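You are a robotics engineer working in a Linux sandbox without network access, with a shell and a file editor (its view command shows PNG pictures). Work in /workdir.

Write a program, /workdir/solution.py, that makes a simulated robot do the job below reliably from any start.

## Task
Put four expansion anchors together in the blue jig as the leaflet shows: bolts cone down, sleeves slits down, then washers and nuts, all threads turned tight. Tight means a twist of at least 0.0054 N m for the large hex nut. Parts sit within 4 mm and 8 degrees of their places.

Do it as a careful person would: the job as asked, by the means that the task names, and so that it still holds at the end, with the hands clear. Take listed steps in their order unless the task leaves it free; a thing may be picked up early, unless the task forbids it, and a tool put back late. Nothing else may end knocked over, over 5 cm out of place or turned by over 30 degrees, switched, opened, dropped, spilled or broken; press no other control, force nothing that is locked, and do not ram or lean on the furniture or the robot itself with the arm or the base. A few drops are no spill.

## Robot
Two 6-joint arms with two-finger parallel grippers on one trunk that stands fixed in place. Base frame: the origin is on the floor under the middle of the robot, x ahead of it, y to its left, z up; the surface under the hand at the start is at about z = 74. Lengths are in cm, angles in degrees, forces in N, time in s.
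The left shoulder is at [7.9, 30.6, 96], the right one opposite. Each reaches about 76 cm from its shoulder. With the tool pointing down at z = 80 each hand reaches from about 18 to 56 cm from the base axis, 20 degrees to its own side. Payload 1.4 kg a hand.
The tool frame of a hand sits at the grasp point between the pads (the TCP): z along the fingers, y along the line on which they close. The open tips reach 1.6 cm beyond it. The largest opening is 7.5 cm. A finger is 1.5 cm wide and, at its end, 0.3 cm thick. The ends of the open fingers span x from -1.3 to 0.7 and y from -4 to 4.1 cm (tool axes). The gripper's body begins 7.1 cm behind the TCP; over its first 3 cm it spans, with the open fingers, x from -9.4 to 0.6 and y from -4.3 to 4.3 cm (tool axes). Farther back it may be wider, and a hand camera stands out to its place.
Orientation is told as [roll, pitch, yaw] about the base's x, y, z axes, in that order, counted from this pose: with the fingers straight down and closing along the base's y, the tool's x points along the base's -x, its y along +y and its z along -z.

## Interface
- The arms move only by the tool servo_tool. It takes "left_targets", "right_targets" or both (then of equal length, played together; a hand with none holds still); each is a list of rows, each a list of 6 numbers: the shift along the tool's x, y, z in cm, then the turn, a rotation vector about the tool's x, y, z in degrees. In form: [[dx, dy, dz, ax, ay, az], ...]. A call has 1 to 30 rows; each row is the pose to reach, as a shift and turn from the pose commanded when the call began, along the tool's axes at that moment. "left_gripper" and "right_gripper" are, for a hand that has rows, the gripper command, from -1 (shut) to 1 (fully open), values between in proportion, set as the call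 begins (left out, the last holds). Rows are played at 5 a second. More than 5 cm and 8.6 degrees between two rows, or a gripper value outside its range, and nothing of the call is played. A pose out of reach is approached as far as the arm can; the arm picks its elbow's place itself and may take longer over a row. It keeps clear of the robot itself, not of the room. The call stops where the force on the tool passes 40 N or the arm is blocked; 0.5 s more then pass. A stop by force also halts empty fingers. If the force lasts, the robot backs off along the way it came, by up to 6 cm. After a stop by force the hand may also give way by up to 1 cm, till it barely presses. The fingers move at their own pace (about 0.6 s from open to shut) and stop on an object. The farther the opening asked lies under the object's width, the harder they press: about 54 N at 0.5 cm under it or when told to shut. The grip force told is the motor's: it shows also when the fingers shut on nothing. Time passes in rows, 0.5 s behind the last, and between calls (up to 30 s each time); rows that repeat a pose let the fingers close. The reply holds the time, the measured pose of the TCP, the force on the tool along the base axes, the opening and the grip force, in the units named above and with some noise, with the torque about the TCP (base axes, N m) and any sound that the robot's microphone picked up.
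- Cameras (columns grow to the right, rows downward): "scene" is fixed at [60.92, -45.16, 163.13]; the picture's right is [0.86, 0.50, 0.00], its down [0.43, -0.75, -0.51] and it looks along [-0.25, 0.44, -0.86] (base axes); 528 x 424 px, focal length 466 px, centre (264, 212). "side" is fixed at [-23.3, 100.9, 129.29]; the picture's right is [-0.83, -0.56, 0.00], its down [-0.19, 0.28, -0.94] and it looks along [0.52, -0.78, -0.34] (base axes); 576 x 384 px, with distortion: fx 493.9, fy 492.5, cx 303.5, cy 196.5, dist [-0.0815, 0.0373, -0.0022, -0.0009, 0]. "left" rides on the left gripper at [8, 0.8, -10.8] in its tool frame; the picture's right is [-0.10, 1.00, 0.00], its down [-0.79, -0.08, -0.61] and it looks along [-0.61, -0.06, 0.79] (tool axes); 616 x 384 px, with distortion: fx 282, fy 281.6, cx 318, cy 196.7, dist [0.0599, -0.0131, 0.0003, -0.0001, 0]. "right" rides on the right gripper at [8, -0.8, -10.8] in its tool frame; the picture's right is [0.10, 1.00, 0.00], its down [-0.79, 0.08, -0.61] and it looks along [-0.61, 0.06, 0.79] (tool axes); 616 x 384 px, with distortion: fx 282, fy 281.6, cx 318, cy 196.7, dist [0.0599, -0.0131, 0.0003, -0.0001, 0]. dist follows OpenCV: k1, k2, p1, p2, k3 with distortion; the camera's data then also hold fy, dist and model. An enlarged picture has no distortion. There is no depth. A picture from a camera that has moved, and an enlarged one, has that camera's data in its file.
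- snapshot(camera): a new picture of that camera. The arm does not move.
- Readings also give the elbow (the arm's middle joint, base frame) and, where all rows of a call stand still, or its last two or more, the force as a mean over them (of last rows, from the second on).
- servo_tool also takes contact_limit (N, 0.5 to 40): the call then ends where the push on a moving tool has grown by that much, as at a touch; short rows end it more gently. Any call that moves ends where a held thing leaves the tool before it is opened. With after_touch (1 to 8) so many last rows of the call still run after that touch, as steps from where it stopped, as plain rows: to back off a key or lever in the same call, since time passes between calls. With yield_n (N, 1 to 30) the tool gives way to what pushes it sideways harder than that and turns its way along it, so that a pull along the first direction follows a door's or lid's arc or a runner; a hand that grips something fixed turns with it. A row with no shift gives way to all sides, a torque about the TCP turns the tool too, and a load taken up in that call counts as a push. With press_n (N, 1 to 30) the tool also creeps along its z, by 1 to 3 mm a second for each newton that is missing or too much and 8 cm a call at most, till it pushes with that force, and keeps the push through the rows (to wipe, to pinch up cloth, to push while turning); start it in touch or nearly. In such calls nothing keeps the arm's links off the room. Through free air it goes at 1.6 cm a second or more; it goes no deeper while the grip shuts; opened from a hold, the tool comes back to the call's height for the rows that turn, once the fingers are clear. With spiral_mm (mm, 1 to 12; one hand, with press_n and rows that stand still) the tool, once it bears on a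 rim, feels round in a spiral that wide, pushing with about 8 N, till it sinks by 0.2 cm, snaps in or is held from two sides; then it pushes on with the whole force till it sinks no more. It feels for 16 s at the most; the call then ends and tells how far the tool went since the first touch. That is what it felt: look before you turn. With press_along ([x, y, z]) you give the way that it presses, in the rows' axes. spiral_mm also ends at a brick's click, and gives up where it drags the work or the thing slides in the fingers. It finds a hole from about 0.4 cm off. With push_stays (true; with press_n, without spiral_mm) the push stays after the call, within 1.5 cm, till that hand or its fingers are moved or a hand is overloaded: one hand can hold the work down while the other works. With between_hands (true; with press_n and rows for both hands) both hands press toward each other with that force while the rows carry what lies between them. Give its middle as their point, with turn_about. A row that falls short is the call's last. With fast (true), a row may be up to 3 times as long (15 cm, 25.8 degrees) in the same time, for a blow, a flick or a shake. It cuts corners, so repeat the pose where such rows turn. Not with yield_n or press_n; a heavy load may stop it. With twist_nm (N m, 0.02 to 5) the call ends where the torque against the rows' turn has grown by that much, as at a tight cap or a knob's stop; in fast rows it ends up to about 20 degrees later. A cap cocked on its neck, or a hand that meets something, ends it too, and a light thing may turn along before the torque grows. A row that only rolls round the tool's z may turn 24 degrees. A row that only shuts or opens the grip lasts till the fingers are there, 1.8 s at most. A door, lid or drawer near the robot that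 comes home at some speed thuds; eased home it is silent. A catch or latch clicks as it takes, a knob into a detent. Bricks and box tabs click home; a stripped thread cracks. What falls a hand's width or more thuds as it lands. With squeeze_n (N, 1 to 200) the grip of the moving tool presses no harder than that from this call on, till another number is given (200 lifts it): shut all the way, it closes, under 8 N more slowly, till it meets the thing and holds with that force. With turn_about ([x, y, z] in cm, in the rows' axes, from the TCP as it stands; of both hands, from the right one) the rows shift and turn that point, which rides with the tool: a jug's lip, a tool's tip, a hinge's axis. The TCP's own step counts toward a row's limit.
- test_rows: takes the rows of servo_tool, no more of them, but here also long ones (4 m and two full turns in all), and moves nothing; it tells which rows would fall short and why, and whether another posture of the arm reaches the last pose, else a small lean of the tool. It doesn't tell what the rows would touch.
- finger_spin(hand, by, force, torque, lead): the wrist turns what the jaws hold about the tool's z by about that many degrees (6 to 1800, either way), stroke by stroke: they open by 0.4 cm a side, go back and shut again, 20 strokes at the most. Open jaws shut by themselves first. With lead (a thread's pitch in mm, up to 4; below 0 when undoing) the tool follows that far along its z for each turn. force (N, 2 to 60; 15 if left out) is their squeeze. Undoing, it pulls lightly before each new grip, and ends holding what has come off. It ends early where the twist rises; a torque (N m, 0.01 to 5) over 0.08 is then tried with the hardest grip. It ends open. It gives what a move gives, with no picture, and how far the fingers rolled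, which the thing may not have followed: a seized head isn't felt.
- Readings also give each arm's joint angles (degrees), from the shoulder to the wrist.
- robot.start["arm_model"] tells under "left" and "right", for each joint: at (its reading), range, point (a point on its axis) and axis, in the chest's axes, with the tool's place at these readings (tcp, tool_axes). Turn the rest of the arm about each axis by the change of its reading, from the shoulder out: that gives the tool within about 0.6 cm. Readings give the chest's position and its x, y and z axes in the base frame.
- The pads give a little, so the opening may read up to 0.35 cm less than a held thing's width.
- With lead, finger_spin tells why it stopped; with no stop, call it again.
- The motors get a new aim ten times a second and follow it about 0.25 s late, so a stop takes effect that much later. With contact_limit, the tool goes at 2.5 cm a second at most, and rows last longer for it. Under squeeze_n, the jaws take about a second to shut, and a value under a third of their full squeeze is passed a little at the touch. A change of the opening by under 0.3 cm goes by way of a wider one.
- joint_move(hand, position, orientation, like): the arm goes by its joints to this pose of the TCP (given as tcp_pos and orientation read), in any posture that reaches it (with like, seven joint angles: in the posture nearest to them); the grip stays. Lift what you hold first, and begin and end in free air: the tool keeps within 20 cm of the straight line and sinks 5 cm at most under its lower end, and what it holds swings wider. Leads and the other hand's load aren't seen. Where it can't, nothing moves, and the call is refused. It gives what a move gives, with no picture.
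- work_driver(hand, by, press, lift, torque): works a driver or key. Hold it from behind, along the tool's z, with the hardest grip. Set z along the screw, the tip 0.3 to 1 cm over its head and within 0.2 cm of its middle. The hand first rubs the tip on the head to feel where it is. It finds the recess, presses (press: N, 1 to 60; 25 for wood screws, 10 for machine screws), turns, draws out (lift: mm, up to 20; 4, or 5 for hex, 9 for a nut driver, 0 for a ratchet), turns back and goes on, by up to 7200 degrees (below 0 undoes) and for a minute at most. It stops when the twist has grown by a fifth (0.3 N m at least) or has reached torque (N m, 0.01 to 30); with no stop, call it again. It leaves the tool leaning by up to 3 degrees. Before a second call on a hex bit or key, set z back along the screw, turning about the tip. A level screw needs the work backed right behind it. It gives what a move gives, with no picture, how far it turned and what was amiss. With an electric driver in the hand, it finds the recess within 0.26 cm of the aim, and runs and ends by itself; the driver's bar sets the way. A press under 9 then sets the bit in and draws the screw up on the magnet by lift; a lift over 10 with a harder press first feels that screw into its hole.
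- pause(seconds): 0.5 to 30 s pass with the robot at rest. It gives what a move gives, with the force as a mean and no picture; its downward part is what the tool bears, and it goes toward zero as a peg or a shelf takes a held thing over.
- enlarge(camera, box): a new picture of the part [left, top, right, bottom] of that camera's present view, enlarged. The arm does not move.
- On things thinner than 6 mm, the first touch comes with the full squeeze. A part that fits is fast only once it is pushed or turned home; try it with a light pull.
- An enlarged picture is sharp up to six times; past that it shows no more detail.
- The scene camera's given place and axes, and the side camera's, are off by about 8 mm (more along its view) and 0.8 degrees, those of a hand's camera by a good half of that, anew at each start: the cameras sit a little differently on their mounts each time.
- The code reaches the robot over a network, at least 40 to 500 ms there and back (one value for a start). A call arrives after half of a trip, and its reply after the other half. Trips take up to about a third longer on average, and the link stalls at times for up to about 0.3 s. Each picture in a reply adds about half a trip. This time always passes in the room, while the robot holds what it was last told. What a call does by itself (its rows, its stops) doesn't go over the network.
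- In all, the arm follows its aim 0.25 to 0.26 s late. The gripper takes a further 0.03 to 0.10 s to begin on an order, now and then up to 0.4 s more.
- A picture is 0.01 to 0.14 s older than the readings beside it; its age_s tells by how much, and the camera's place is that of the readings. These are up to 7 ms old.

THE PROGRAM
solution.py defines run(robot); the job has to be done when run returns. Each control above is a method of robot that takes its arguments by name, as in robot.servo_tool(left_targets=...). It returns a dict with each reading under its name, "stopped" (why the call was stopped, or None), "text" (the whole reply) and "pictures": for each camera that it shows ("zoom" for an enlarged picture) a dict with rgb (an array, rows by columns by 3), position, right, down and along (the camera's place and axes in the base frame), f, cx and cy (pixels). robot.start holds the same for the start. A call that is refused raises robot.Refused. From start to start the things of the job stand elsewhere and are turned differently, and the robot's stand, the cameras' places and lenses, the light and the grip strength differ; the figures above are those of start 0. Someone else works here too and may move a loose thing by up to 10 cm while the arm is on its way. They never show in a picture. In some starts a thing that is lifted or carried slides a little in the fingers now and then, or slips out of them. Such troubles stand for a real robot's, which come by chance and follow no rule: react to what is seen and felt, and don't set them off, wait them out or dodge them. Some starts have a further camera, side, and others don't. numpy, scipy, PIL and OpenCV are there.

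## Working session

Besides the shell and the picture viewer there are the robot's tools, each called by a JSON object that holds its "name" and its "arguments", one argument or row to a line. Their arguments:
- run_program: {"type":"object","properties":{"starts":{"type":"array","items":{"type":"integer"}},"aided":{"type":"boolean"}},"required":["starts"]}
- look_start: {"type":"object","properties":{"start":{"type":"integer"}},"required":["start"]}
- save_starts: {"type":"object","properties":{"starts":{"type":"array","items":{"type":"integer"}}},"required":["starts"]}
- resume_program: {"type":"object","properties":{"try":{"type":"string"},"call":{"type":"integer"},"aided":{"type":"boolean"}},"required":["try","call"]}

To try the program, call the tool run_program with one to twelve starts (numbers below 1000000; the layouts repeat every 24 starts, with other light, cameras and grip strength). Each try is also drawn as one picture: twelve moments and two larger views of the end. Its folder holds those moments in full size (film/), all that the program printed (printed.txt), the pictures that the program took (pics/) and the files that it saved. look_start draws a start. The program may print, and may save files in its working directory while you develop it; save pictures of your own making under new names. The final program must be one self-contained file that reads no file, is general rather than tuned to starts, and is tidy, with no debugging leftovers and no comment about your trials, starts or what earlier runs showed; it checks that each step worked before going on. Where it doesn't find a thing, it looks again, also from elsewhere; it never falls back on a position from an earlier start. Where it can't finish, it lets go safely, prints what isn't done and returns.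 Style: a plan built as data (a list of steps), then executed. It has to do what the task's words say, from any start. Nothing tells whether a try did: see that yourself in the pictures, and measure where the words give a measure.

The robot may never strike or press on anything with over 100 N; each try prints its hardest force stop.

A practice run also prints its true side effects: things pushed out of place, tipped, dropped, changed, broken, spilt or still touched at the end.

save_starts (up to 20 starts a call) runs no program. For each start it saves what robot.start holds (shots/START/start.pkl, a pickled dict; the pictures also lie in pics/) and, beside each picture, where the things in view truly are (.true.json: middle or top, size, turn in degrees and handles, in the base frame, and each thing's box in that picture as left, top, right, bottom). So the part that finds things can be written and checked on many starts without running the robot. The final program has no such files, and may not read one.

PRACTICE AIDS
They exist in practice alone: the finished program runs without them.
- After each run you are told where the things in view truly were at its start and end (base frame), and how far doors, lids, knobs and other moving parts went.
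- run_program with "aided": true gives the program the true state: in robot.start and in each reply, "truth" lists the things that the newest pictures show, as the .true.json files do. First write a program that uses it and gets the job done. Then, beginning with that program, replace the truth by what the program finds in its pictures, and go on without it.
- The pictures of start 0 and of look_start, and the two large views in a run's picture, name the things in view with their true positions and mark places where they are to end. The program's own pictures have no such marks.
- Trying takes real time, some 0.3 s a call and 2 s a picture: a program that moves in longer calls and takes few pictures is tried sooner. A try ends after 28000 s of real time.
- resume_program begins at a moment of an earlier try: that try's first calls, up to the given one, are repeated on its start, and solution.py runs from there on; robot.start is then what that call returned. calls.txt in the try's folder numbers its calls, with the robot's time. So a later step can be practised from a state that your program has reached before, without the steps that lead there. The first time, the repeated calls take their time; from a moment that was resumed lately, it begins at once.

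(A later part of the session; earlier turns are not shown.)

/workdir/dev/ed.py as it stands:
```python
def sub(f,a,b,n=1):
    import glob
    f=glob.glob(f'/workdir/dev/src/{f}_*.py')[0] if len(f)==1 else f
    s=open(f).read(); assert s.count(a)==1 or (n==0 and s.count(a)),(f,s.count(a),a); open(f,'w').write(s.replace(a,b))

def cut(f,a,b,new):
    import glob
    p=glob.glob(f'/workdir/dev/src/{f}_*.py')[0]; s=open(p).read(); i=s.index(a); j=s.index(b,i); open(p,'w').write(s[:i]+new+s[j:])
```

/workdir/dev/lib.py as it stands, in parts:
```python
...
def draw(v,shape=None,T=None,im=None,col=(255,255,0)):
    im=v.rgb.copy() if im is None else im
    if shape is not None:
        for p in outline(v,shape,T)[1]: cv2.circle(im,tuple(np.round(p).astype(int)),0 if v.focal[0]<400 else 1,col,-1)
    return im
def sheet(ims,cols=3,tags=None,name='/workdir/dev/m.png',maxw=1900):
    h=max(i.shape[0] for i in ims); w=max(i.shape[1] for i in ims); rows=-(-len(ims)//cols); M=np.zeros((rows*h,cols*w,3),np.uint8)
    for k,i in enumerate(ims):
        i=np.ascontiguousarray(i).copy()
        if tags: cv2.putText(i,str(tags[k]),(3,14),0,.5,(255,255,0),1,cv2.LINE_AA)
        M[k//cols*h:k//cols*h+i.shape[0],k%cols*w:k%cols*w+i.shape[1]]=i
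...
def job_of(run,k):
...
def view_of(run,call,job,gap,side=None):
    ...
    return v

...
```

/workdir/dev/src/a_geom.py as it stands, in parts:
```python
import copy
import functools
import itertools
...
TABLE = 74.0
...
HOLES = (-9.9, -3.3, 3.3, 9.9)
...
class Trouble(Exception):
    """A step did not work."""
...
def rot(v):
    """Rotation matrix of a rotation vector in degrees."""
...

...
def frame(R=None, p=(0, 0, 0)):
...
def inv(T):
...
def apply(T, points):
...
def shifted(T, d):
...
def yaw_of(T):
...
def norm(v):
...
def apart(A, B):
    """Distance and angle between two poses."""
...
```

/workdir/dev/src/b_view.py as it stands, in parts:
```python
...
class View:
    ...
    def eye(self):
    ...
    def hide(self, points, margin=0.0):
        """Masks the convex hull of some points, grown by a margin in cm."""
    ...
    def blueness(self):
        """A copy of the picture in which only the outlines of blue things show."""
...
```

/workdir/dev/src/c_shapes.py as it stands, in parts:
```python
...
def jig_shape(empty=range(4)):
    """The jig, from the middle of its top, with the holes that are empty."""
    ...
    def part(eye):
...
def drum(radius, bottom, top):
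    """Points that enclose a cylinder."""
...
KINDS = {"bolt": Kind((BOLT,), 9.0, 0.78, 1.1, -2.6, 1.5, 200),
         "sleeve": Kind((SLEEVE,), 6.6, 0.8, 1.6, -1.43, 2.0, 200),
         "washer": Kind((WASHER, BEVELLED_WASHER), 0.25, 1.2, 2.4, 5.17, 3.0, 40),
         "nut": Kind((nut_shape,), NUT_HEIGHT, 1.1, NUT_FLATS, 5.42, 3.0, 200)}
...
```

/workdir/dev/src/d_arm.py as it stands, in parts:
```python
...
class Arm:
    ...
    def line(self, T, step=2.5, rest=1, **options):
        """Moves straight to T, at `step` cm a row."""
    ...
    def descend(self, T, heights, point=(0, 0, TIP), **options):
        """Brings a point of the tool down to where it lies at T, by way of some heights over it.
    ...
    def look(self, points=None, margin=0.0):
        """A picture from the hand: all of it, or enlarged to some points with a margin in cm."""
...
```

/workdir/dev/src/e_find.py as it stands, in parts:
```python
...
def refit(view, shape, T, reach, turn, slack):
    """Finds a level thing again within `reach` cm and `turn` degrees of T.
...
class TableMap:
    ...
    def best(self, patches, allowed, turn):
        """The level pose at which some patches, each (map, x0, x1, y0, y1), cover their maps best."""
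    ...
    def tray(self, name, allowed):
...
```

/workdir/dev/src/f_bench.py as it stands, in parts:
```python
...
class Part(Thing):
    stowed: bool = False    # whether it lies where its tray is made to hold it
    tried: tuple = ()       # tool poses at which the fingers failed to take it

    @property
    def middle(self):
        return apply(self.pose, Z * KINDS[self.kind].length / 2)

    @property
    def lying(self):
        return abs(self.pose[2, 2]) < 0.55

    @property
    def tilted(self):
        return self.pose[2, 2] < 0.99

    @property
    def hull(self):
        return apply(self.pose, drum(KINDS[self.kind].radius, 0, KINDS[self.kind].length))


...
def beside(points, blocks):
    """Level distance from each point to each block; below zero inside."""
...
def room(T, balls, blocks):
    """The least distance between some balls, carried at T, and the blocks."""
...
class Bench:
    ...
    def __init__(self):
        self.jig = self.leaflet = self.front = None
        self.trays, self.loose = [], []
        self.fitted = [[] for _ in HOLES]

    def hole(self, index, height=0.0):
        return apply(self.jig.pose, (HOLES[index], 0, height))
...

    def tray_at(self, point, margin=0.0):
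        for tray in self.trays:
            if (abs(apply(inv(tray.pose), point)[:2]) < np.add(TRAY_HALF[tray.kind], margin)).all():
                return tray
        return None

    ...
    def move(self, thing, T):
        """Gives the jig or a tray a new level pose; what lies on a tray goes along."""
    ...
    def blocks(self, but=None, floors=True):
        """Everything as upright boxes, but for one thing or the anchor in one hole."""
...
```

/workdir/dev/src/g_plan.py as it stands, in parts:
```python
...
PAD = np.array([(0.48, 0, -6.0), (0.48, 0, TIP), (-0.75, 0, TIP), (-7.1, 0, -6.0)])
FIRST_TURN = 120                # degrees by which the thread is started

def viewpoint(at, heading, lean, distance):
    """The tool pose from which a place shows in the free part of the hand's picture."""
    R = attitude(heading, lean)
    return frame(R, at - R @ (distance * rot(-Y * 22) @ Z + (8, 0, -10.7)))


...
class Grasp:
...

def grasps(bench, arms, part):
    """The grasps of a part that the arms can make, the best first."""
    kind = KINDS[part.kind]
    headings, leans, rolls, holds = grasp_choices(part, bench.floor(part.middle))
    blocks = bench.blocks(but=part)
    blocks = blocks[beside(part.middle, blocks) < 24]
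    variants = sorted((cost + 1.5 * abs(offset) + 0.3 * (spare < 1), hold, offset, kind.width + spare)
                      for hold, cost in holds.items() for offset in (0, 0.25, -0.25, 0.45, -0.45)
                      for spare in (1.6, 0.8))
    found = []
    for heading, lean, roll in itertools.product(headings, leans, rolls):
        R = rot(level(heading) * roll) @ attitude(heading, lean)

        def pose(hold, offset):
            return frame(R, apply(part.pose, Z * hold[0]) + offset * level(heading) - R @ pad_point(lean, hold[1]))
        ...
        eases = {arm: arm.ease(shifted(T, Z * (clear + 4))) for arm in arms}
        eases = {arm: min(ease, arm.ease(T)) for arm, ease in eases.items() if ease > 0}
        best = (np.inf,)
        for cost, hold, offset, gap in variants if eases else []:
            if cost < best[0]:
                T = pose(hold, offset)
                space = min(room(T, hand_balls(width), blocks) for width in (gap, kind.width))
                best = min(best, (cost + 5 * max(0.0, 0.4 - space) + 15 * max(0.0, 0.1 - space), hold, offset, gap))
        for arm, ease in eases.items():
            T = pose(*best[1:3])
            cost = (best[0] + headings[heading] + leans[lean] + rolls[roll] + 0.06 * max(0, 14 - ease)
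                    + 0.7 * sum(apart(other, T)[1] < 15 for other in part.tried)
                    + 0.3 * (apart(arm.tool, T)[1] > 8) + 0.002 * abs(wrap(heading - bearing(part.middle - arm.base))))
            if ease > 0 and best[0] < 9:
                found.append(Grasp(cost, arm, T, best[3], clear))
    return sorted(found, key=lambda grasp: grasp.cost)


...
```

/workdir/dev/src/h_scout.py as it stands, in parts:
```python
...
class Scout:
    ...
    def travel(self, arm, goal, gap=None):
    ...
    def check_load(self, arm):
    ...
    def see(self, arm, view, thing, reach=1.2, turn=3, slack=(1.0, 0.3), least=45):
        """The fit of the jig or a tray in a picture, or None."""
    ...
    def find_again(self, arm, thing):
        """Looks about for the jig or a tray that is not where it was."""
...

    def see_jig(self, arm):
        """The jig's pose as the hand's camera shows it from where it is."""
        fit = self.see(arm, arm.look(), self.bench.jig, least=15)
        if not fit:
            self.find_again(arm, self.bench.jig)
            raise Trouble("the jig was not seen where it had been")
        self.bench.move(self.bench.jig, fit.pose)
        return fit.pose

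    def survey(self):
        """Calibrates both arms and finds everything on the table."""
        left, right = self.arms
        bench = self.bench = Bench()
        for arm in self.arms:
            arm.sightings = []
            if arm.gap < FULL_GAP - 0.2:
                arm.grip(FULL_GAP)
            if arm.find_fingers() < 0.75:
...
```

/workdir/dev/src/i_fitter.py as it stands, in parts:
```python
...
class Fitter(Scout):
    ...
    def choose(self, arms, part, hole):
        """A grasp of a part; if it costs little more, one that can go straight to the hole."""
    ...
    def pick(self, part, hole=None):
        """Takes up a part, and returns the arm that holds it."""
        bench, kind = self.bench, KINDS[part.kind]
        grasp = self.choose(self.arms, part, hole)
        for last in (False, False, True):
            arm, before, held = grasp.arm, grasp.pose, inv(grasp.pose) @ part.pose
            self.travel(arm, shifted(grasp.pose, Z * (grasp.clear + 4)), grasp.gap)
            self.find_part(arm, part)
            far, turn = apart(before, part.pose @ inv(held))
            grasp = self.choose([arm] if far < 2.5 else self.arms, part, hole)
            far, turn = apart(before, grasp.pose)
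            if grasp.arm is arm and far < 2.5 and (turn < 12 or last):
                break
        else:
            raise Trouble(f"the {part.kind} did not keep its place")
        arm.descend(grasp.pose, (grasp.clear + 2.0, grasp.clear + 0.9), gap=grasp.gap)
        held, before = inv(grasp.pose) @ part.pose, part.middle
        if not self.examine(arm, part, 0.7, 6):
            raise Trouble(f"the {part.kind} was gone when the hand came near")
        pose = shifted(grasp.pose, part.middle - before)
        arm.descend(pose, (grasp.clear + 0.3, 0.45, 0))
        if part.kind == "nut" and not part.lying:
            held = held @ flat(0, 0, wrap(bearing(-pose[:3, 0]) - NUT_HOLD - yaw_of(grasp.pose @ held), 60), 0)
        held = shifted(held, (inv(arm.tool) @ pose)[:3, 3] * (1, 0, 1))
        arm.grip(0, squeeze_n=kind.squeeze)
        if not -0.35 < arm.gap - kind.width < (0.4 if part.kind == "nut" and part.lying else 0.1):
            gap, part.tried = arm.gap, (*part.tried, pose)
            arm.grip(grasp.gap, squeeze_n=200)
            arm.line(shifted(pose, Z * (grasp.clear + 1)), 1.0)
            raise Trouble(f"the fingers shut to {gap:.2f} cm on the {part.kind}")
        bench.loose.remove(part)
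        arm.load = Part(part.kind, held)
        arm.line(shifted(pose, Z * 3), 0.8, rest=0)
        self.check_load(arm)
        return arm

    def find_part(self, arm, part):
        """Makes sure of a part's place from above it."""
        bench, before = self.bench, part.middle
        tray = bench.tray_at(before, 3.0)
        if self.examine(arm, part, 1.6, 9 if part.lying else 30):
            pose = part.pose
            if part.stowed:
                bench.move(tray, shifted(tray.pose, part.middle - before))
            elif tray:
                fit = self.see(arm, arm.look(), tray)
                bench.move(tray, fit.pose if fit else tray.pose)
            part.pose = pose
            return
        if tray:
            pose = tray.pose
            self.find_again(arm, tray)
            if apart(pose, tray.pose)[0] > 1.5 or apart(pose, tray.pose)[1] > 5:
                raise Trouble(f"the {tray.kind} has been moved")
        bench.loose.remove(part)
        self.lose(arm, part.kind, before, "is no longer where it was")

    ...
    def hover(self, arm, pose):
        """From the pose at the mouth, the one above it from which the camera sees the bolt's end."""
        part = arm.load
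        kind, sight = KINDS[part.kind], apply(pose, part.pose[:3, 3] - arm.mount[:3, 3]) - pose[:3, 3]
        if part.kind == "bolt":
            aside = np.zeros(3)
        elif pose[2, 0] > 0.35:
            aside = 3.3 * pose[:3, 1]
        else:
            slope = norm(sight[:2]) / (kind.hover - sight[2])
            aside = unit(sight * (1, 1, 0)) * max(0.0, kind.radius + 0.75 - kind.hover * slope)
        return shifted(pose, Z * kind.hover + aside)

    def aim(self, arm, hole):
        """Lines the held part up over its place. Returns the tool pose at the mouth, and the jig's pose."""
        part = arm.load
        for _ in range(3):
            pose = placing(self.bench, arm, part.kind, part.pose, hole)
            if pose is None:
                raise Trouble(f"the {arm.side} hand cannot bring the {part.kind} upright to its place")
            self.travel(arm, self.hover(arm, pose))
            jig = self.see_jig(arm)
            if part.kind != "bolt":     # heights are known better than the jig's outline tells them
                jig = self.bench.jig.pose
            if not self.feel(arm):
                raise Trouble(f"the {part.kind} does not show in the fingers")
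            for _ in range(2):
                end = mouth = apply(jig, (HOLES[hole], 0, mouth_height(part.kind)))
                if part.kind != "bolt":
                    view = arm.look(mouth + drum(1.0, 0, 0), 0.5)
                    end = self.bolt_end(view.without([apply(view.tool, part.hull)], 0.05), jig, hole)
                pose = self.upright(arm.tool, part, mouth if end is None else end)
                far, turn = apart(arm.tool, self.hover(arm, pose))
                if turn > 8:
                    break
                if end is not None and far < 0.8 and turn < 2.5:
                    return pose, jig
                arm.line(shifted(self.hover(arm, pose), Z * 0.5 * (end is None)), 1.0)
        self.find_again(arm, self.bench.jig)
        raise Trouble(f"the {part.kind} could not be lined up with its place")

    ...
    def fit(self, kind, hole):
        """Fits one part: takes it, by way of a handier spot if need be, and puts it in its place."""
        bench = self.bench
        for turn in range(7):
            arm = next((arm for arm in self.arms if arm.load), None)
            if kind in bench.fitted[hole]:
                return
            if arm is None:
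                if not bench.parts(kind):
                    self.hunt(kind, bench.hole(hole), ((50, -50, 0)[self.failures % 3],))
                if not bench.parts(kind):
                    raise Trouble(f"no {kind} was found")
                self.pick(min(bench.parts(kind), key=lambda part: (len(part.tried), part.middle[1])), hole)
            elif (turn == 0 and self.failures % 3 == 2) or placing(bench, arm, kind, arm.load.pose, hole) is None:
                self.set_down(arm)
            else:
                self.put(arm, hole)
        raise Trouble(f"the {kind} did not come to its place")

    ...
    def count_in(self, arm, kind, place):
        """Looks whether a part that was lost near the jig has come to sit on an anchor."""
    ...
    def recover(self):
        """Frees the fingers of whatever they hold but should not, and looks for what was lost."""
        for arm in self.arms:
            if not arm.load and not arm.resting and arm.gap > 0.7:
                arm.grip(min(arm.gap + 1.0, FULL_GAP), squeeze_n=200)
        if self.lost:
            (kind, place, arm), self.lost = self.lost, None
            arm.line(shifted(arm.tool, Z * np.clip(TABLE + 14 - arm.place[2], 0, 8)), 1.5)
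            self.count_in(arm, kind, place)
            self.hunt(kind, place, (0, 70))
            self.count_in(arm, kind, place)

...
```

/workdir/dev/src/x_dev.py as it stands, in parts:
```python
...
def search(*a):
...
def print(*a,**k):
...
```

View /workdir/runs/026_start33/film.png

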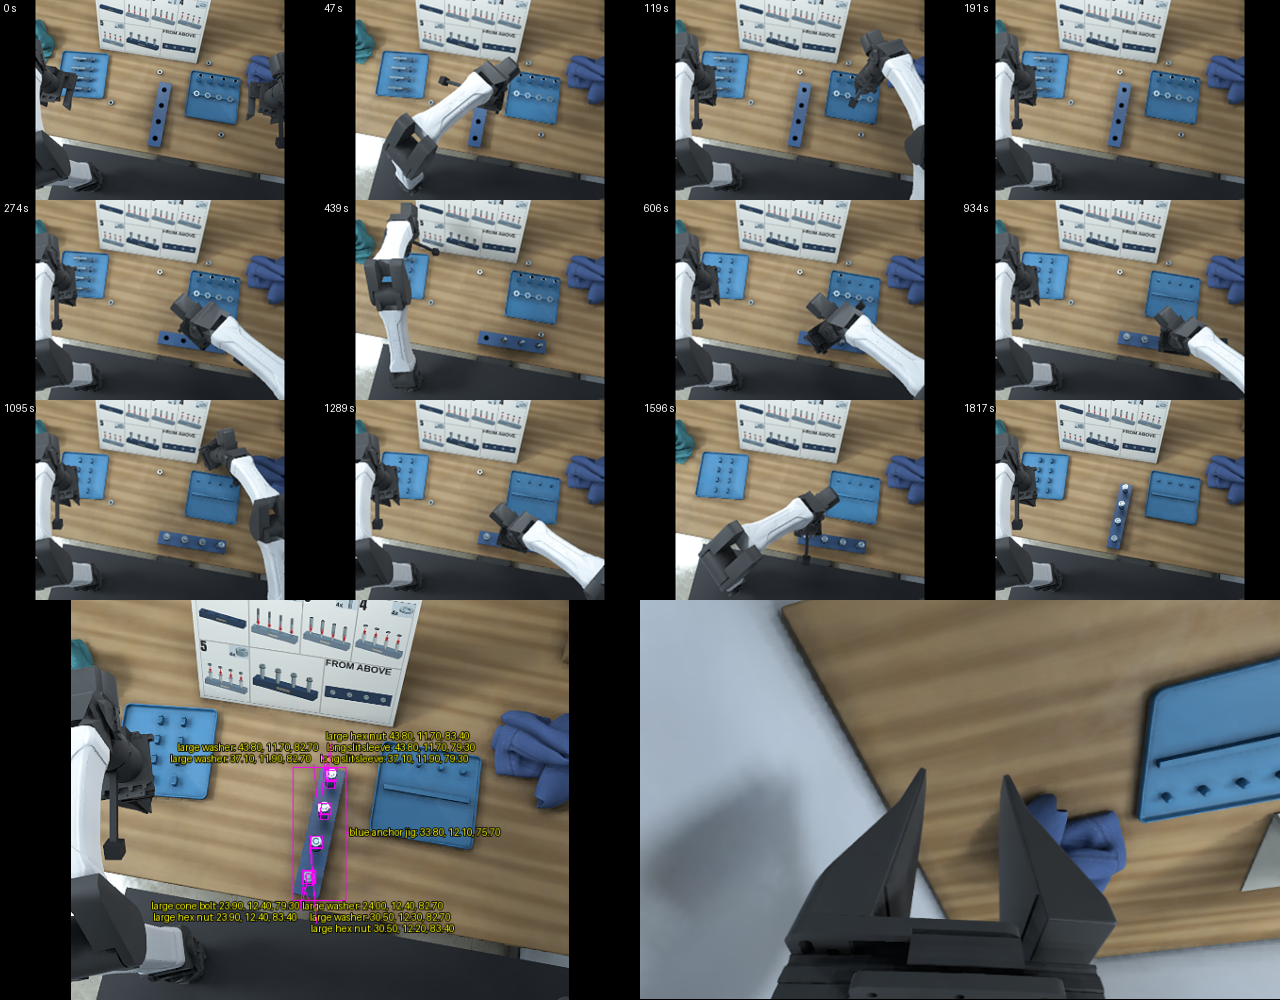

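```bash
cd /workdir; for r in 026_start33 026_start34 022_start28; do echo $r; sed -n "/step 10/,/step 14/p" runs/$r/log.txt | grep 'step\|held_fit\|bolt_end\|aim ->\|line<lower\|slide_on' | cut -c1-150; done
```

```text
026_start33
 277   672s ===== step 10 ('fit', 'washer', 0) real 1015 cpu 93
 290   700s  fit#103 held_fit<feel 0.70 n61 at [ 25.72 -11.33  86.81] yaw -15 tilt 0.8 s0.43
 290   700s  fit#104 held_fit<feel 0.89 n125 at [ 25.69 -11.41  86.96] yaw -15 tilt 0.6 s0.47
 291   700s  fit#105 bolt_end<aim 0.90 n60 at [ 25.41 -12.21  74.8 ] yaw 91 tilt 0.0 s0.47
 291   700s  aim -> ([ 25.22 -12.53  84.85]h60l0, [25.31 -2.15 77.4 ]h-89l-0)
 295   711s  . line<lower 4 to [ 25.22 -12.53  84.15] off [0.03 0.11 0.  ] 0.3deg F [ 0.5 -0.2 -0.1] g2.30  
 296   713s  . line<lower 3 to [ 25.22 -12.53  83.5 ] off [0.11 0.05 0.03] 0.3deg F [-0.3  0.4  0.3] g2.30  
 296   713s  slide_on -> True
 299   717s  fit#106 bolt_end<seated 0.89 n56 at [ 25.46 -12.22  74.8 ] yaw 91 tilt 0.0 s0.39
 299   717s ===== step 11 ('fit', 'washer', 1) real 1089 cpu 100
 312   745s  fit#114 held_fit<feel 0.84 n61 at [25.51 -5.03 86.95] yaw -15 tilt 0.3 s0.46
 312   745s  fit#115 held_fit<feel 0.86 n125 at [25.5  -5.08 87.06] yaw -15 tilt 0.5 s0.50
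 313   745s  fit#116 bolt_end<aim 0.90 n58 at [25.34 -5.46 74.8 ] yaw 91 tilt 0.0 s0.52
 313   745s  aim -> ([25.15 -5.76 84.78]h60l-0, [25.31 -1.96 77.4 ]h-89l-0)
 317   756s  . line<lower 4 to [25.15 -5.76 84.08] off [ 0.05  0.02 -0.06] 0.1deg F [-0.2 -0.1  1.3] g2.31  
 318   758s  . line<lower 3 to [25.15 -5.76 83.43] off [ 0.04 -0.01  0.04] 0.2deg F [ 0.2 -0.4  0. ] g2.31  
 318   758s  slide_on -> True
 321   762s  fit#117 bolt_end<seated 0.86 n56 at [25.4  -5.52 74.8 ] yaw 91 tilt 0.0 s0.33
 321   762s ===== step 12 ('fit', 'washer', 2) real 1165 cpu 107
 334   790s  fit#125 held_fit<feel 0.63 n60 at [25.37  1.59 86.55] yaw -15 tilt 1.0 s0.47
 334   790s  fit#126 held_fit<feel 0.87 n126 at [25.34  1.52 86.69] yaw -15 tilt 0.2 s0.52
 335   790s  fit#127 bolt_end<aim 0.91 n58 at [25.26  1.14 74.8 ] yaw 91 tilt 0.0 s0.54
 335   790s  aim -> ([25.12  0.91 84.81]h60l-0, [25.31 -1.94 77.4 ]h-89l-0)
 339   800s  . line<lower 4 to [25.12  0.91 84.11] off [0.06 0.08 0.64] 0.6deg F [0.8 0.5 4.7] g2.30  
 339   800s  slide_on -> False
 343   805s  fit#129 held_fit<feel 0.60 n60 at [25.51  1.74 86.98] yaw -15 tilt 0.9 s0.48
 343   805s  fit#130 held_fit<feel 0.88 n126 at [25.49  1.71 87.05] yaw -15 tilt 0.3 s0.53
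 344   805s  fit#131 bolt_end<aim 0.87 n60 at [25.24  1.14 74.8 ] yaw 91 tilt 0.0 s0.55
 344   805s  aim -> ([25.1   0.91 84.8 ]h60l0, [25.29 -1.95 77.4 ]h-89l-0)
 348   815s  . line<lower 4 to [25.02  0.77 84.1 ] off [ 0.06 -0.05  0.03] 0.2deg F [-1.4 -1.7 -0.1] g2.30  
 349   817s  . line<lower 3 to [25.02  0.77 83.45] off [0.03 0.03 0.18] 0.3deg F [-0.7 -0.4  0.1] g2.30  
 349   817s  slide_on -> True
 352   820s  fit#132 bolt_end<seated 0.89 n56 at [25.27  1.1  74.8 ] yaw 91 tilt 0.0 s0.37
 352   820s ===== step 13 ('fit', 'washer', 3) real 1259 cpu 116
 365   850s  fit#140 held_fit<feel 0.83 n58 at [25.14  8.49 87.01] yaw -15 tilt 0.7 s0.42
 365   850s  fit#141 held_fit<feel 0.91 n125 at [25.14  8.49 87.04] yaw -15 tilt 1.4 s0.44
 366   850s  fit#142 bolt_end<aim 0.93 n59 at [25.16  7.78 74.8 ] yaw 91 tilt 0.0 s0.53
 366   850s  aim -> ([25.16  7.28 84.73]h91l-1, [25.3 -2.  77.4]h-89l-0)
 370   860s  . line<lower 4 to [25.16  7.28 84.03] off [0.01 0.09 0.11] 0.4deg F [-0.3  0.   0.2] g2.31  
 371   862s  . line<lower 3 to [25.16  7.28 83.38] off [-0.01  0.02 -0.  ] 0.4deg F [0.  0.4 1.1] g2.31  
 371   862s  slide_on -> True
 374   866s  fit#143 bolt_end<seated 0.96 n57 at [25.07  7.79 74.8 ] yaw 91 tilt 0.0 s0.50
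 374   866s ===== step 14 ('fit', 'nut', 0) real 1333 cpu 124
026_start34
 306   559s ===== step 10 ('fit', 'washer', 0) real 932 cpu 100
 319   582s  fit#115 held_fit<feel 0.69 n61 at [ 25.91 -11.46  86.8 ] yaw -15 tilt 0.8 s0.46
 319   582s  fit#116 held_fit<feel 0.86 n128 at [ 25.89 -11.53  86.94] yaw -15 tilt 0.6 s0.49
 320   582s  fit#117 bolt_end<aim 0.82 n60 at [ 25.35 -12.13  74.8 ] yaw 91 tilt 0.0 s0.47
 320   582s  aim -> ([ 25.24 -12.34  85.09]h61l0, [25.25 -2.14 77.4 ]h-89l-0)
 324   588s  . line<lower 4 to [ 25.24 -12.34  84.39] off [ 0.02 -0.03  0.05] 0.3deg F [-0.2  0.  -0.4] g2.27  
 325   589s  . line<lower 3 to [ 25.24 -12.34  83.74] off [0.03 0.07 0.07] 0.3deg F [0.  0.1 0.6] g2.27  
 325   589s  slide_on -> True
 328   592s  fit#118 bolt_end<seated 0.88 n57 at [ 25.38 -12.11  74.8 ] yaw 91 tilt 0.0 s0.38
 328   592s ===== step 11 ('fit', 'washer', 1) real 987 cpu 107
 341   615s  fit#126 held_fit<feel 0.67 n60 at [25.57 -5.26 86.97] yaw -15 tilt 0.9 s0.43
 341   615s  fit#127 held_fit<feel 0.86 n128 at [25.56 -5.27 87.01] yaw -15 tilt 0.5 s0.48
 342   615s  fit#128 bolt_end<aim 0.95 n59 at [25.4  -5.48 74.8 ] yaw 91 tilt 0.0 s0.49
 342   615s  aim -> ([25.26 -5.73 84.85]h61l-0, [25.33 -2.18 77.4 ]h-89l-0)
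 346   622s  . line<lower 4 to [25.26 -5.73 84.15] off [0.06 0.14 0.66] 0.3deg F [ 0.  -0.3  5.6] g2.29  
 346   622s  slide_on -> False
 350   625s  fit#130 held_fit<feel 0.70 n60 at [25.53 -5.   86.99] yaw -15 tilt 0.7 s0.44
 350   625s  fit#131 held_fit<feel 0.87 n128 at [25.53 -5.02 87.05] yaw -15 tilt 0.4 s0.51
 351   625s  fit#132 bolt_end<aim 0.87 n61 at [25.39 -5.5  74.8 ] yaw 91 tilt 0.0 s0.54
 351   625s  aim -> ([25.25 -5.74 84.84]h61l0, [25.34 -2.47 77.4 ]h-89l-0)
 355   631s  . line<lower 4 to [25.17 -5.88 84.14] off [ 0.05  0.12 -0.05] 0.3deg F [ 0.5 -0.3  0.2] g2.29  
 356   633s  . line<lower 3 to [25.17 -5.88 83.49] off [0.06 0.15 0.15] 0.3deg F [0.8 0.7 0.2] g2.29  
 356   633s  slide_on -> True
 359   636s  fit#133 bolt_end<seated 0.96 n57 at [25.43 -5.56 74.8 ] yaw 91 tilt 0.0 s0.33
 359   636s ===== step 12 ('fit', 'washer', 2) real 1070 cpu 116
 372   658s  fit#141 held_fit<feel 0.73 n60 at [25.61  1.54 87.32] yaw -0 tilt 0.7 s0.39
 372   658s  fit#142 held_fit<feel 0.87 n128 at [25.61  1.53 87.36] yaw -0 tilt 0.5 s0.38
 373   658s  fit#143 bolt_end<aim 0.90 n60 at [25.25  1.18 74.8 ] yaw 91 tilt 0.0 s0.58
 373   658s  aim -> ([25.12  0.7  84.76]h76l-0, [25.33 -2.02 77.4 ]h-89l-0)
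 377   664s  . line<lower 4 to [25.12  0.7  84.06] off [-0.01  0.01 -0.08] 0.3deg F [ 1.4 -0.5 -0.1] g2.30  
 378   666s  . line<lower 3 to [25.12  0.7  83.41] off [-0.04  0.03  0.21] 0.2deg F [0.7 2.1 1.7] g2.30  
 378   666s  slide_on -> True
 381   669s  fit#144 bolt_end<seated 1.00 n57 at [25.2   1.21 74.8 ] yaw 91 tilt 0.0 s0.45
 381   669s ===== step 13 ('fit', 'washer', 3) real 1132 cpu 123
 395   698s  fit#152 held_fit<feel 0.90 n59 at [25.31  7.57 86.9 ] yaw 15 tilt 0.1 s0.34
 395   698s  fit#153 held_fit<feel 0.95 n119 at [25.29  7.62 86.98] yaw 15 tilt 0.5 s0.38
 396   698s  fit#154 bolt_end<aim 0.96 n56 at [25.14  7.57 74.8 ] yaw 91 tilt 0.0 s0.43
 396   698s  aim -> ([24.86  8.06 84.7 ]h-59l12, [25.26 -2.25 77.4 ]h-89l-0)
 400   704s  . line<lower 4 to [24.86  8.06 84.  ] off [-0.02 -0.04 -0.01] 0.1deg F [0.4 0.7 0.6] g2.29  
 401   705s  . line<lower 3 to [24.86  8.06 83.35] off [ 0.05 -0.05  0.24] 0.4deg F [-0.2 -0.2 -0.2] g2.30  
 401   705s  slide_on -> True
 404   708s  fit#155 bolt_end<seated 0.85 n55 at [25.24  7.6  74.8 ] yaw 91 tilt 0.0 s0.35
 404   708s ===== step 14 ('fit', 'nut', 0) real 1200 cpu 131
022_start28
 302   556s ===== step 10 ('fit', 'washer', 0) real 990 cpu 90
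 315   578s  fit#117 held_fit<feel 0.75 n61 at [ 26.36 -11.52  86.81] yaw -15 tilt 0.6 s0.47
 315   578s  fit#118 held_fit<feel 0.88 n128 at [ 26.36 -11.56  86.88] yaw -15 tilt 0.8 s0.52
 316   578s  fit#119 bolt_end<aim 0.97 n32 at [ 25.94 -11.96  74.57] yaw 91 tilt 0.3 s0.53
 316   578s  aim -> ([ 25.77 -12.32  84.72]h60l-0, [25.73 -2.05 77.21]h-89l-0)
 320   584s  . line<lower 4 to [ 25.77 -12.32  84.02] off [-0.03 -0.08 -0.01] 0.3deg F [ 1.7  0.1 -0.2] g2.30  
 321   586s  . line<lower 3 to [ 25.77 -12.32  83.37] off [ 0.04 -0.06  0.26] 0.2deg F [-0.6 -0.4  1.2] g2.30  
 321   586s  slide_on -> True
 324   589s  fit#120 bolt_end<seated 0.97 n32 at [ 25.99 -11.98  74.58] yaw 91 tilt 0.3 s0.33
 324   589s ===== step 11 ('fit', 'washer', 1) real 1051 cpu 96
 337   610s  fit#125 held_fit<feel 0.70 n61 at [25.94 -5.1  86.79] yaw -15 tilt 0.9 s0.47
 337   610s  fit#126 held_fit<feel 0.88 n128 at [25.94 -5.13 86.86] yaw -15 tilt 0.1 s0.51
 338   610s  fit#127 bolt_end<aim 1.00 n32 at [25.8  -5.42 74.58] yaw 91 tilt 0.3 s0.72
 338   610s  aim -> ([25.65 -5.65 84.71]h60l-0, [25.77 -2.56 77.16]h-89l0)
 342   617s  . line<lower 4 to [25.65 -5.65 84.01] off [-0.02  0.02  0.05] 0.3deg F [-0.4 -0.5  0.6] g2.30  
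 343   618s  . line<lower 3 to [25.65 -5.65 83.36] off [-0.   -0.04  0.26] 0.2deg F [-0.4 -0.7  1.7] g2.30  
 343   618s  slide_on -> True
 346   622s  fit#128 bolt_end<seated 0.97 n32 at [25.81 -5.41 74.58] yaw 91 tilt 0.3 s0.46
 346   622s ===== step 12 ('fit', 'washer', 2) real 1107 cpu 102
 359   643s  fit#133 held_fit<feel 0.67 n61 at [25.66  0.99 86.77] yaw 0 tilt 0.8 s0.46
 359   643s  fit#134 held_fit<feel 0.89 n128 at [25.67  0.95 86.84] yaw 0 tilt 0.4 s0.49
 360   643s  fit#135 bolt_end<aim 1.00 n21 at [25.69  1.26 74.65] yaw 91 tilt 0.0 s0.52
 360   643s  aim -> ([25.64  1.07 84.88]h75l-0, [25.79 -1.92 77.25]h-89l-0)
 364   650s  . line<lower 4 to [25.64  1.07 84.18] off [0.07 0.06 0.79] 0.5deg F [0.3 0.9 6.6] g2.30  
 364   650s  slide_on -> False
 368   654s  fit#137 held_fit<feel 0.77 n61 at [25.84  1.84 87.03] yaw -0 tilt 0.5 s0.45
 368   654s  fit#138 held_fit<feel 0.89 n128 at [25.85  1.81 87.11] yaw -0 tilt 0.3 s0.50
 369   654s  fit#139 bolt_end<aim 1.00 n32 at [25.69  1.23 74.64] yaw 91 tilt 0.2 s0.74
 369   654s  aim -> ([25.64  1.07 84.86]h75l-0, [25.78 -1.86 77.25]h-89l0)
 373   660s  . line<lower 4 to [25.64  1.07 84.16] off [0.03 0.01 0.79] 0.4deg F [-0.8  0.4  5.8] g2.30  
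 373   660s  slide_on -> False
 377   664s  fit#141 held_fit<feel 0.66 n61 at [25.82  1.83 87.02] yaw -0 tilt 1.3 s0.47
 377   664s  fit#142 held_fit<feel 0.88 n128 at [25.83  1.81 87.08] yaw -0 tilt 0.1 s0.51
 378   664s  fit#143 bolt_end<aim 1.00 n32 at [25.68  1.25 74.63] yaw 91 tilt 0.2 s0.72
 378   664s  aim -> ([25.62  1.12 84.83]h75l0, [25.78 -2.06 77.24]h-89l0)
 382   671s  . line<lower 4 to [25.66  1.26 84.13] off [0.02 0.02 0.83] 0.5deg F [-0.8  0.1  4.4] g2.30  
 382   671s  slide_on -> False
 386   675s  fit#145 held_fit<feel 0.66 n61 at [25.84  1.64 87.04] yaw -0 tilt 1.1 s0.46
 386   675s  fit#146 held_fit<feel 0.89 n128 at [25.84  1.63 87.07] yaw -0 tilt 0.3 s0.50
 387   675s  fit#147 bolt_end<aim 1.00 n32 at [25.73  1.21 74.63] yaw 91 tilt 0.2 s0.72
 387   675s  aim -> ([25.67  1.08 84.81]h75l0, [25.81 -2.02 77.24]h-89l0)
 391   682s  . line<lower 4 to [25.63  0.94 84.11] off [-0.02 -0.02  0.06] 0.2deg F [ 0.3 -0.5  0.2] g2.30  
 392   683s  . line<lower 3 to [25.63  0.94 83.46] off [ 0.04 -0.03  0.29] 0.1deg F [ 0.6 -0.1  2.9] g2.30  
 392   683s  slide_on -> True
 395   686s  fit#148 bolt_end<seated 0.94 n32 at [25.76  1.22 74.63] yaw 91 tilt 0.2 s0.55
 395   686s ===== step 13 ('fit', 'washer', 3) real 1232 cpu 112
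 408   709s  fit#153 held_fit<feel 0.74 n61 at [25.4   7.92 86.69] yaw 75 tilt 0.8 s0.43
 408   709s  fit#154 held_fit<feel 0.91 n127 at [25.45  7.91 86.78] yaw 75 tilt 0.8 s0.46
 409   709s  fit#155 bolt_end<aim 0.91 n32 at [25.38  7.85 74.63] yaw 92 tilt 0.5 s0.44
 409   709s  aim -> ([25.7   7.66 84.74]h150l-0, [25.78 -2.05 77.19]h-88l-0)
 413   716s  . line<lower 4 to [25.7   7.66 84.04] off [-0.01  0.01  0.04] 0.1deg F [-0.8  0.2 -0.5] g2.29  
 414   717s  . line<lower 3 to [25.7   7.66 83.39] off [0.09 0.12 0.31] 0.4deg F [0.5 0.2 1. ] g2.29  
 414   717s  slide_on -> True
 417   720s  fit#156 bolt_end<seated 1.00 n32 at [25.33  7.86 74.63] yaw 92 tilt 0.5 s0.45
 417   720s ===== step 14 ('fit', 'nut', 0) real 1292 cpu 119
```

```bash
cd /workdir; cat > /tmp/e3.py <<'EOF'
exec(open('/workdir/dev/ed.py').read())
# B: failed grasps are kept on the bench
sub('f','''    tried: tuple = ()       # tool poses at which the fingers failed to take it
''','')
sub('f','''        self.fitted = [[] for _ in HOLES]
''','''        self.fitted = [[] for _ in HOLES]
        self.failed = []            # tool poses at which the hand failed to take a part
''')
sub('f','''    def tray_at(self''','''    def failures_at(self, part):
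        return [T for T in self.failed if norm(T[:3, 3] - part.middle) < 3.5]

    def tray_at(self''')
sub('g','''0.7 * sum(apart(other, T)[1] < 15 for other in part.tried)''','''sum(max(0.0, 1 - apart(other, T)[1] / 50) for other in failed)''')
sub('g','''    blocks = blocks[beside(part.middle, blocks) < 24]
''','''    blocks, failed = blocks[beside(part.middle, blocks) < 24], bench.failures_at(part)
''')
# A: line of sight
sub('g','''def grasps(bench, arms, part):''','''def hidden_from(T, part, blocks):
    """Whether some tall block stands between a part and the hand's camera, with the tool at T."""
    tall, top = blocks[blocks[:, 6] > TABLE + 3], np.r_[part.middle[:2], part.hull[:, 2].max()]
    shares = np.linspace(0.15, 0.9, 16)[:, None]
    sight = np.c_[top + (apply(T, CAMERA) - top) * shares, 0.2 + KINDS[part.kind].radius * (1 - shares)]
    return len(tall) > 0 and room(np.eye(4), sight, tall) < 0


def grasps(bench, arms, part):''')
sub('g','''        for arm, ease in eases.items():
            T = pose(*best[1:3])
            cost = (best[0] + headings''','''        for arm, ease in eases.items():
            T = pose(*best[1:3])
            cost = (best[0] + 2.5 * any(hidden_from(shifted(T, Z * (clear + up)), part, blocks) for up in (0.9, 4))
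                    + headings''')
sub('g','FIRST_TURN = 120 ','CAMERA = np.array([8, 0, -10.7])\nFIRST_TURN = 120 ')
sub('g','+ (8, 0, -10.7)))','+ CAMERA))')
sub('i','''            arm, before, held = grasp.arm, grasp.pose, inv(grasp.pose) @ part.pose
            self.travel(arm, shifted(grasp.pose, Z * (grasp.clear + 4)), grasp.gap)
            self.find_part(arm, part)
''','''            arm, before, held = grasp.arm, grasp.pose, inv(grasp.pose) @ part.pose
            with self.trying(grasp):
                self.travel(arm, shifted(grasp.pose, Z * (grasp.clear + 4)), grasp.gap)
                self.find_part(arm, part)
''')
sub('i','''            raise Trouble(f"the {part.kind} did not keep its place")
        arm.descend(''','''            raise Trouble(f"the {part.kind} did not keep its place")
        with self.trying(grasp):
            self.take_up(grasp, part)
        return arm

    @contextlib.contextmanager
    def trying(self, grasp):
        """Remembers a grasp that runs into trouble, so that the next one is made another way."""
        try:
            yield
        except Trouble:
            self.bench.failed.append(grasp.pose)
            raise

    def take_up(self, grasp, part):
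        """From above a part: goes down, shuts the fingers on it and lifts it."""
        arm, kind = grasp.arm, KINDS[part.kind]
        arm.descend(''')
sub('i','''        bench, kind = self.bench, KINDS[part.kind]
        grasp = self.choose(self.arms, part, hole)''','''        grasp = self.choose(self.arms, part, hole)''')
sub('i','''"""Takes up a part, and returns the arm that holds it."""''','''"""Finds a part from above and takes it up. Returns the arm that holds it."""''')
sub('i','''            raise Trouble(f"the {part.kind} was gone when the hand came near")''','''            raise Trouble(f"the {part.kind} did not show when the hand came near")''')
sub('i','gap, part.tried = arm.gap, (*part.tried, pose)','gap = arm.gap')
sub('i','''        bench.loose.remove(part)
        arm.load = Part(part.kind, held)
        arm.line(shifted(pose, Z * 3), 0.8, rest=0)
        self.check_load(arm)
        return arm
''','''        self.bench.loose.remove(part)
        arm.load = Part(part.kind, held)
        arm.line(shifted(pose, Z * 3), 0.8, rest=0)
        self.check_load(arm)
''')
sub('i','(len(part.tried), part.middle[1])','(len(bench.failures_at(part)), part.middle[1])')
sub('a','import copy\n','import contextlib\nimport copy\n')
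# C
sub('i','''            jig = self.see_jig(arm)
            if part.kind != "bolt":     # heights are known better than the jig's outline tells them
                jig = self.bench.jig.pose
''','''            if part.kind == "bolt":
                jig = self.see_jig(arm)
            else:                       # the bolt's end is the aim, and little of the jig may be in view
                self.track(arm, self.bench.jig, least=15)
                jig = self.bench.jig.pose
''')
sub('i','''            elif tray:
                fit = self.see(arm, arm.look(), tray)
                bench.move(tray, fit.pose if fit else tray.pose)
''','''            elif tray:
                self.track(arm, tray)
''')
cut('h','    def see_jig(self','    def survey','''    def track(self, arm, thing, least=45):
        """Corrects the place of the jig or a tray from where the hand is. Returns the fit, or None."""
        fit = self.see(arm, arm.look(), thing, least=least)
        if fit:
            self.bench.move(thing, fit.pose)
        return fit

    def see_jig(self, arm):
        """The jig's pose as the hand's camera shows it from where it is."""
        fit = self.track(arm, self.bench.jig, least=15)
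        if not fit:
            self.find_again(arm, self.bench.jig)
            raise Trouble("the jig was not seen where it had been")
        return fit.pose

''')
sub('i','''            (kind, place, arm), self.lost = self.lost, None
''','''            kind, place, arm = self.lost
''')
sub('i','''            self.count_in(arm, kind, place)
            self.hunt''','''            self.count_in(arm, kind, place)
            self.lost = None
            self.hunt''')
EOF
python3 /tmp/e3.py; sed -n '/def pick/,/def find_part/p' dev/src/i_fitter.py
cat > dev/t40.py <<'EOF'
exec(open('/workdir/dev/lib.py').read())
run='026_start34'; job=job_of(run,9); job.bench.failed=[]
ims=[];tags=[]
for call in (271,275):
    v=view_of(run,call,job,1.5)
    v.hide(apply(v.tool,job_of(run,9).bench.loose[0].hull*0+drum(.8,0,6)+[1.5,0,0]),.2)
    for name,w in(('plain',v),('blue',v.blueness())):
        t=time.time(); yaws=np.linspace(-45,45,31)
        for sh in (jig_shape(()),):
            s,T=search(w,sh,[job.bench.jig.pose@frame(rot(Z*y)) for y in yaws],13/16,13*X,13*Y)
            f=refit(v,sh,T,1.2,3,(1,.3))
            print(call,name,round(s,2),T[:3,3],yaw_of(T),f.score,f.count,f.place,time.time()-t)
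            ims.append(draw(w,sh,T,np.clip(w.image*3+50,0,255).astype(np.uint8) if name=='blue' else None,(255,0,0))); tags.append(name)
sheet(ims,2,tags)
EOF
python3 dev/t40.py
```

```text
    def pick(self, part, hole=None):
        """Finds a part from above and takes it up. Returns the arm that holds it."""
        grasp = self.choose(self.arms, part, hole)
        for last in (False, False, True):
            arm, before, held = grasp.arm, grasp.pose, inv(grasp.pose) @ part.pose
            with self.trying(grasp):
                self.travel(arm, shifted(grasp.pose, Z * (grasp.clear + 4)), grasp.gap)
                self.find_part(arm, part)
            far, turn = apart(before, part.pose @ inv(held))
            grasp = self.choose([arm] if far < 2.5 else self.arms, part, hole)
            far, turn = apart(before, grasp.pose)
            if grasp.arm is arm and far < 2.5 and (turn < 12 or last):
                break
        else:
            raise Trouble(f"the {part.kind} did not keep its place")
        with self.trying(grasp):
            self.take_up(grasp, part)
        return arm

    @contextlib.contextmanager
    def trying(self, grasp):
        """Remembers a grasp that runs into trouble, so that the next one is made another way."""
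        try:
            yield
        except Trouble:
            self.bench.failed.append(grasp.pose)
            raise

    def take_up(self, grasp, part):
        """From above a part: goes down, shuts the fingers on it and lifts it."""
        arm, kind = grasp.arm, KINDS[part.kind]
        arm.descend(grasp.pose, (grasp.clear + 2.0, grasp.clear + 0.9), gap=grasp.gap)
        held, before = inv(grasp.pose) @ part.pose, part.middle
        if not self.examine(arm, part, 0.7, 6):
            raise Trouble(f"the {part.kind} did not show when the hand came near")
        pose = shifted(grasp.pose, part.middle - before)
        arm.descend(pose, (grasp.clear + 0.3, 0.45, 0))
        if part.kind == "nut" and not part.lying:
            held = held @ flat(0, 0, wrap(bearing(-pose[:3, 0]) - NUT_HOLD - yaw_of(grasp.pose @ held), 60), 0)
        held = shifted(held, (inv(arm.tool) @ pose)[:3, 3] * (1, 0, 1))
        arm.grip(0, squeeze_n=kind.squeeze)
        if not -0.35 < arm.gap - kind.width < (0.4 if part.kind == "nut" and part.lying else 0.1):
            gap = arm.gap
            arm.grip(grasp.gap, squeeze_n=200)
            arm.line(shifted(pose, Z * (grasp.clear + 1)), 1.0)
            raise Trouble(f"the fingers shut to {gap:.2f} cm on the {part.kind}")
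        self.bench.loose.remove(part)
        arm.load = Part(part.kind, held)
        arm.line(shifted(pose, Z * 3), 0.8, rest=0)
        self.check_load(arm)

    def find_part(self, arm, part):
271 plain 0.36 [17.91 -0.2  77.4 ] 91.48061351386299 0.5703125 128 [18.12  0.09 77.39] 0.6253719329833984
271 blue 0.39 [25.23 -1.83 77.4 ] 91.48061351386299 0.9384615384615385 130 [25.55 -2.12 77.37] 0.6130783557891846
275 plain 0.38 [25.23 -0.2  77.4 ] 91.48061351386299 0.7272727272727273 165 [25.54  0.04 77.17] 0.7194342613220215
275 blue 0.39 [25.23 -1.83 77.4 ] 91.48061351386299 0.9253731343283582 134 [25.59 -2.19 77.11] 0.5948264598846436
```

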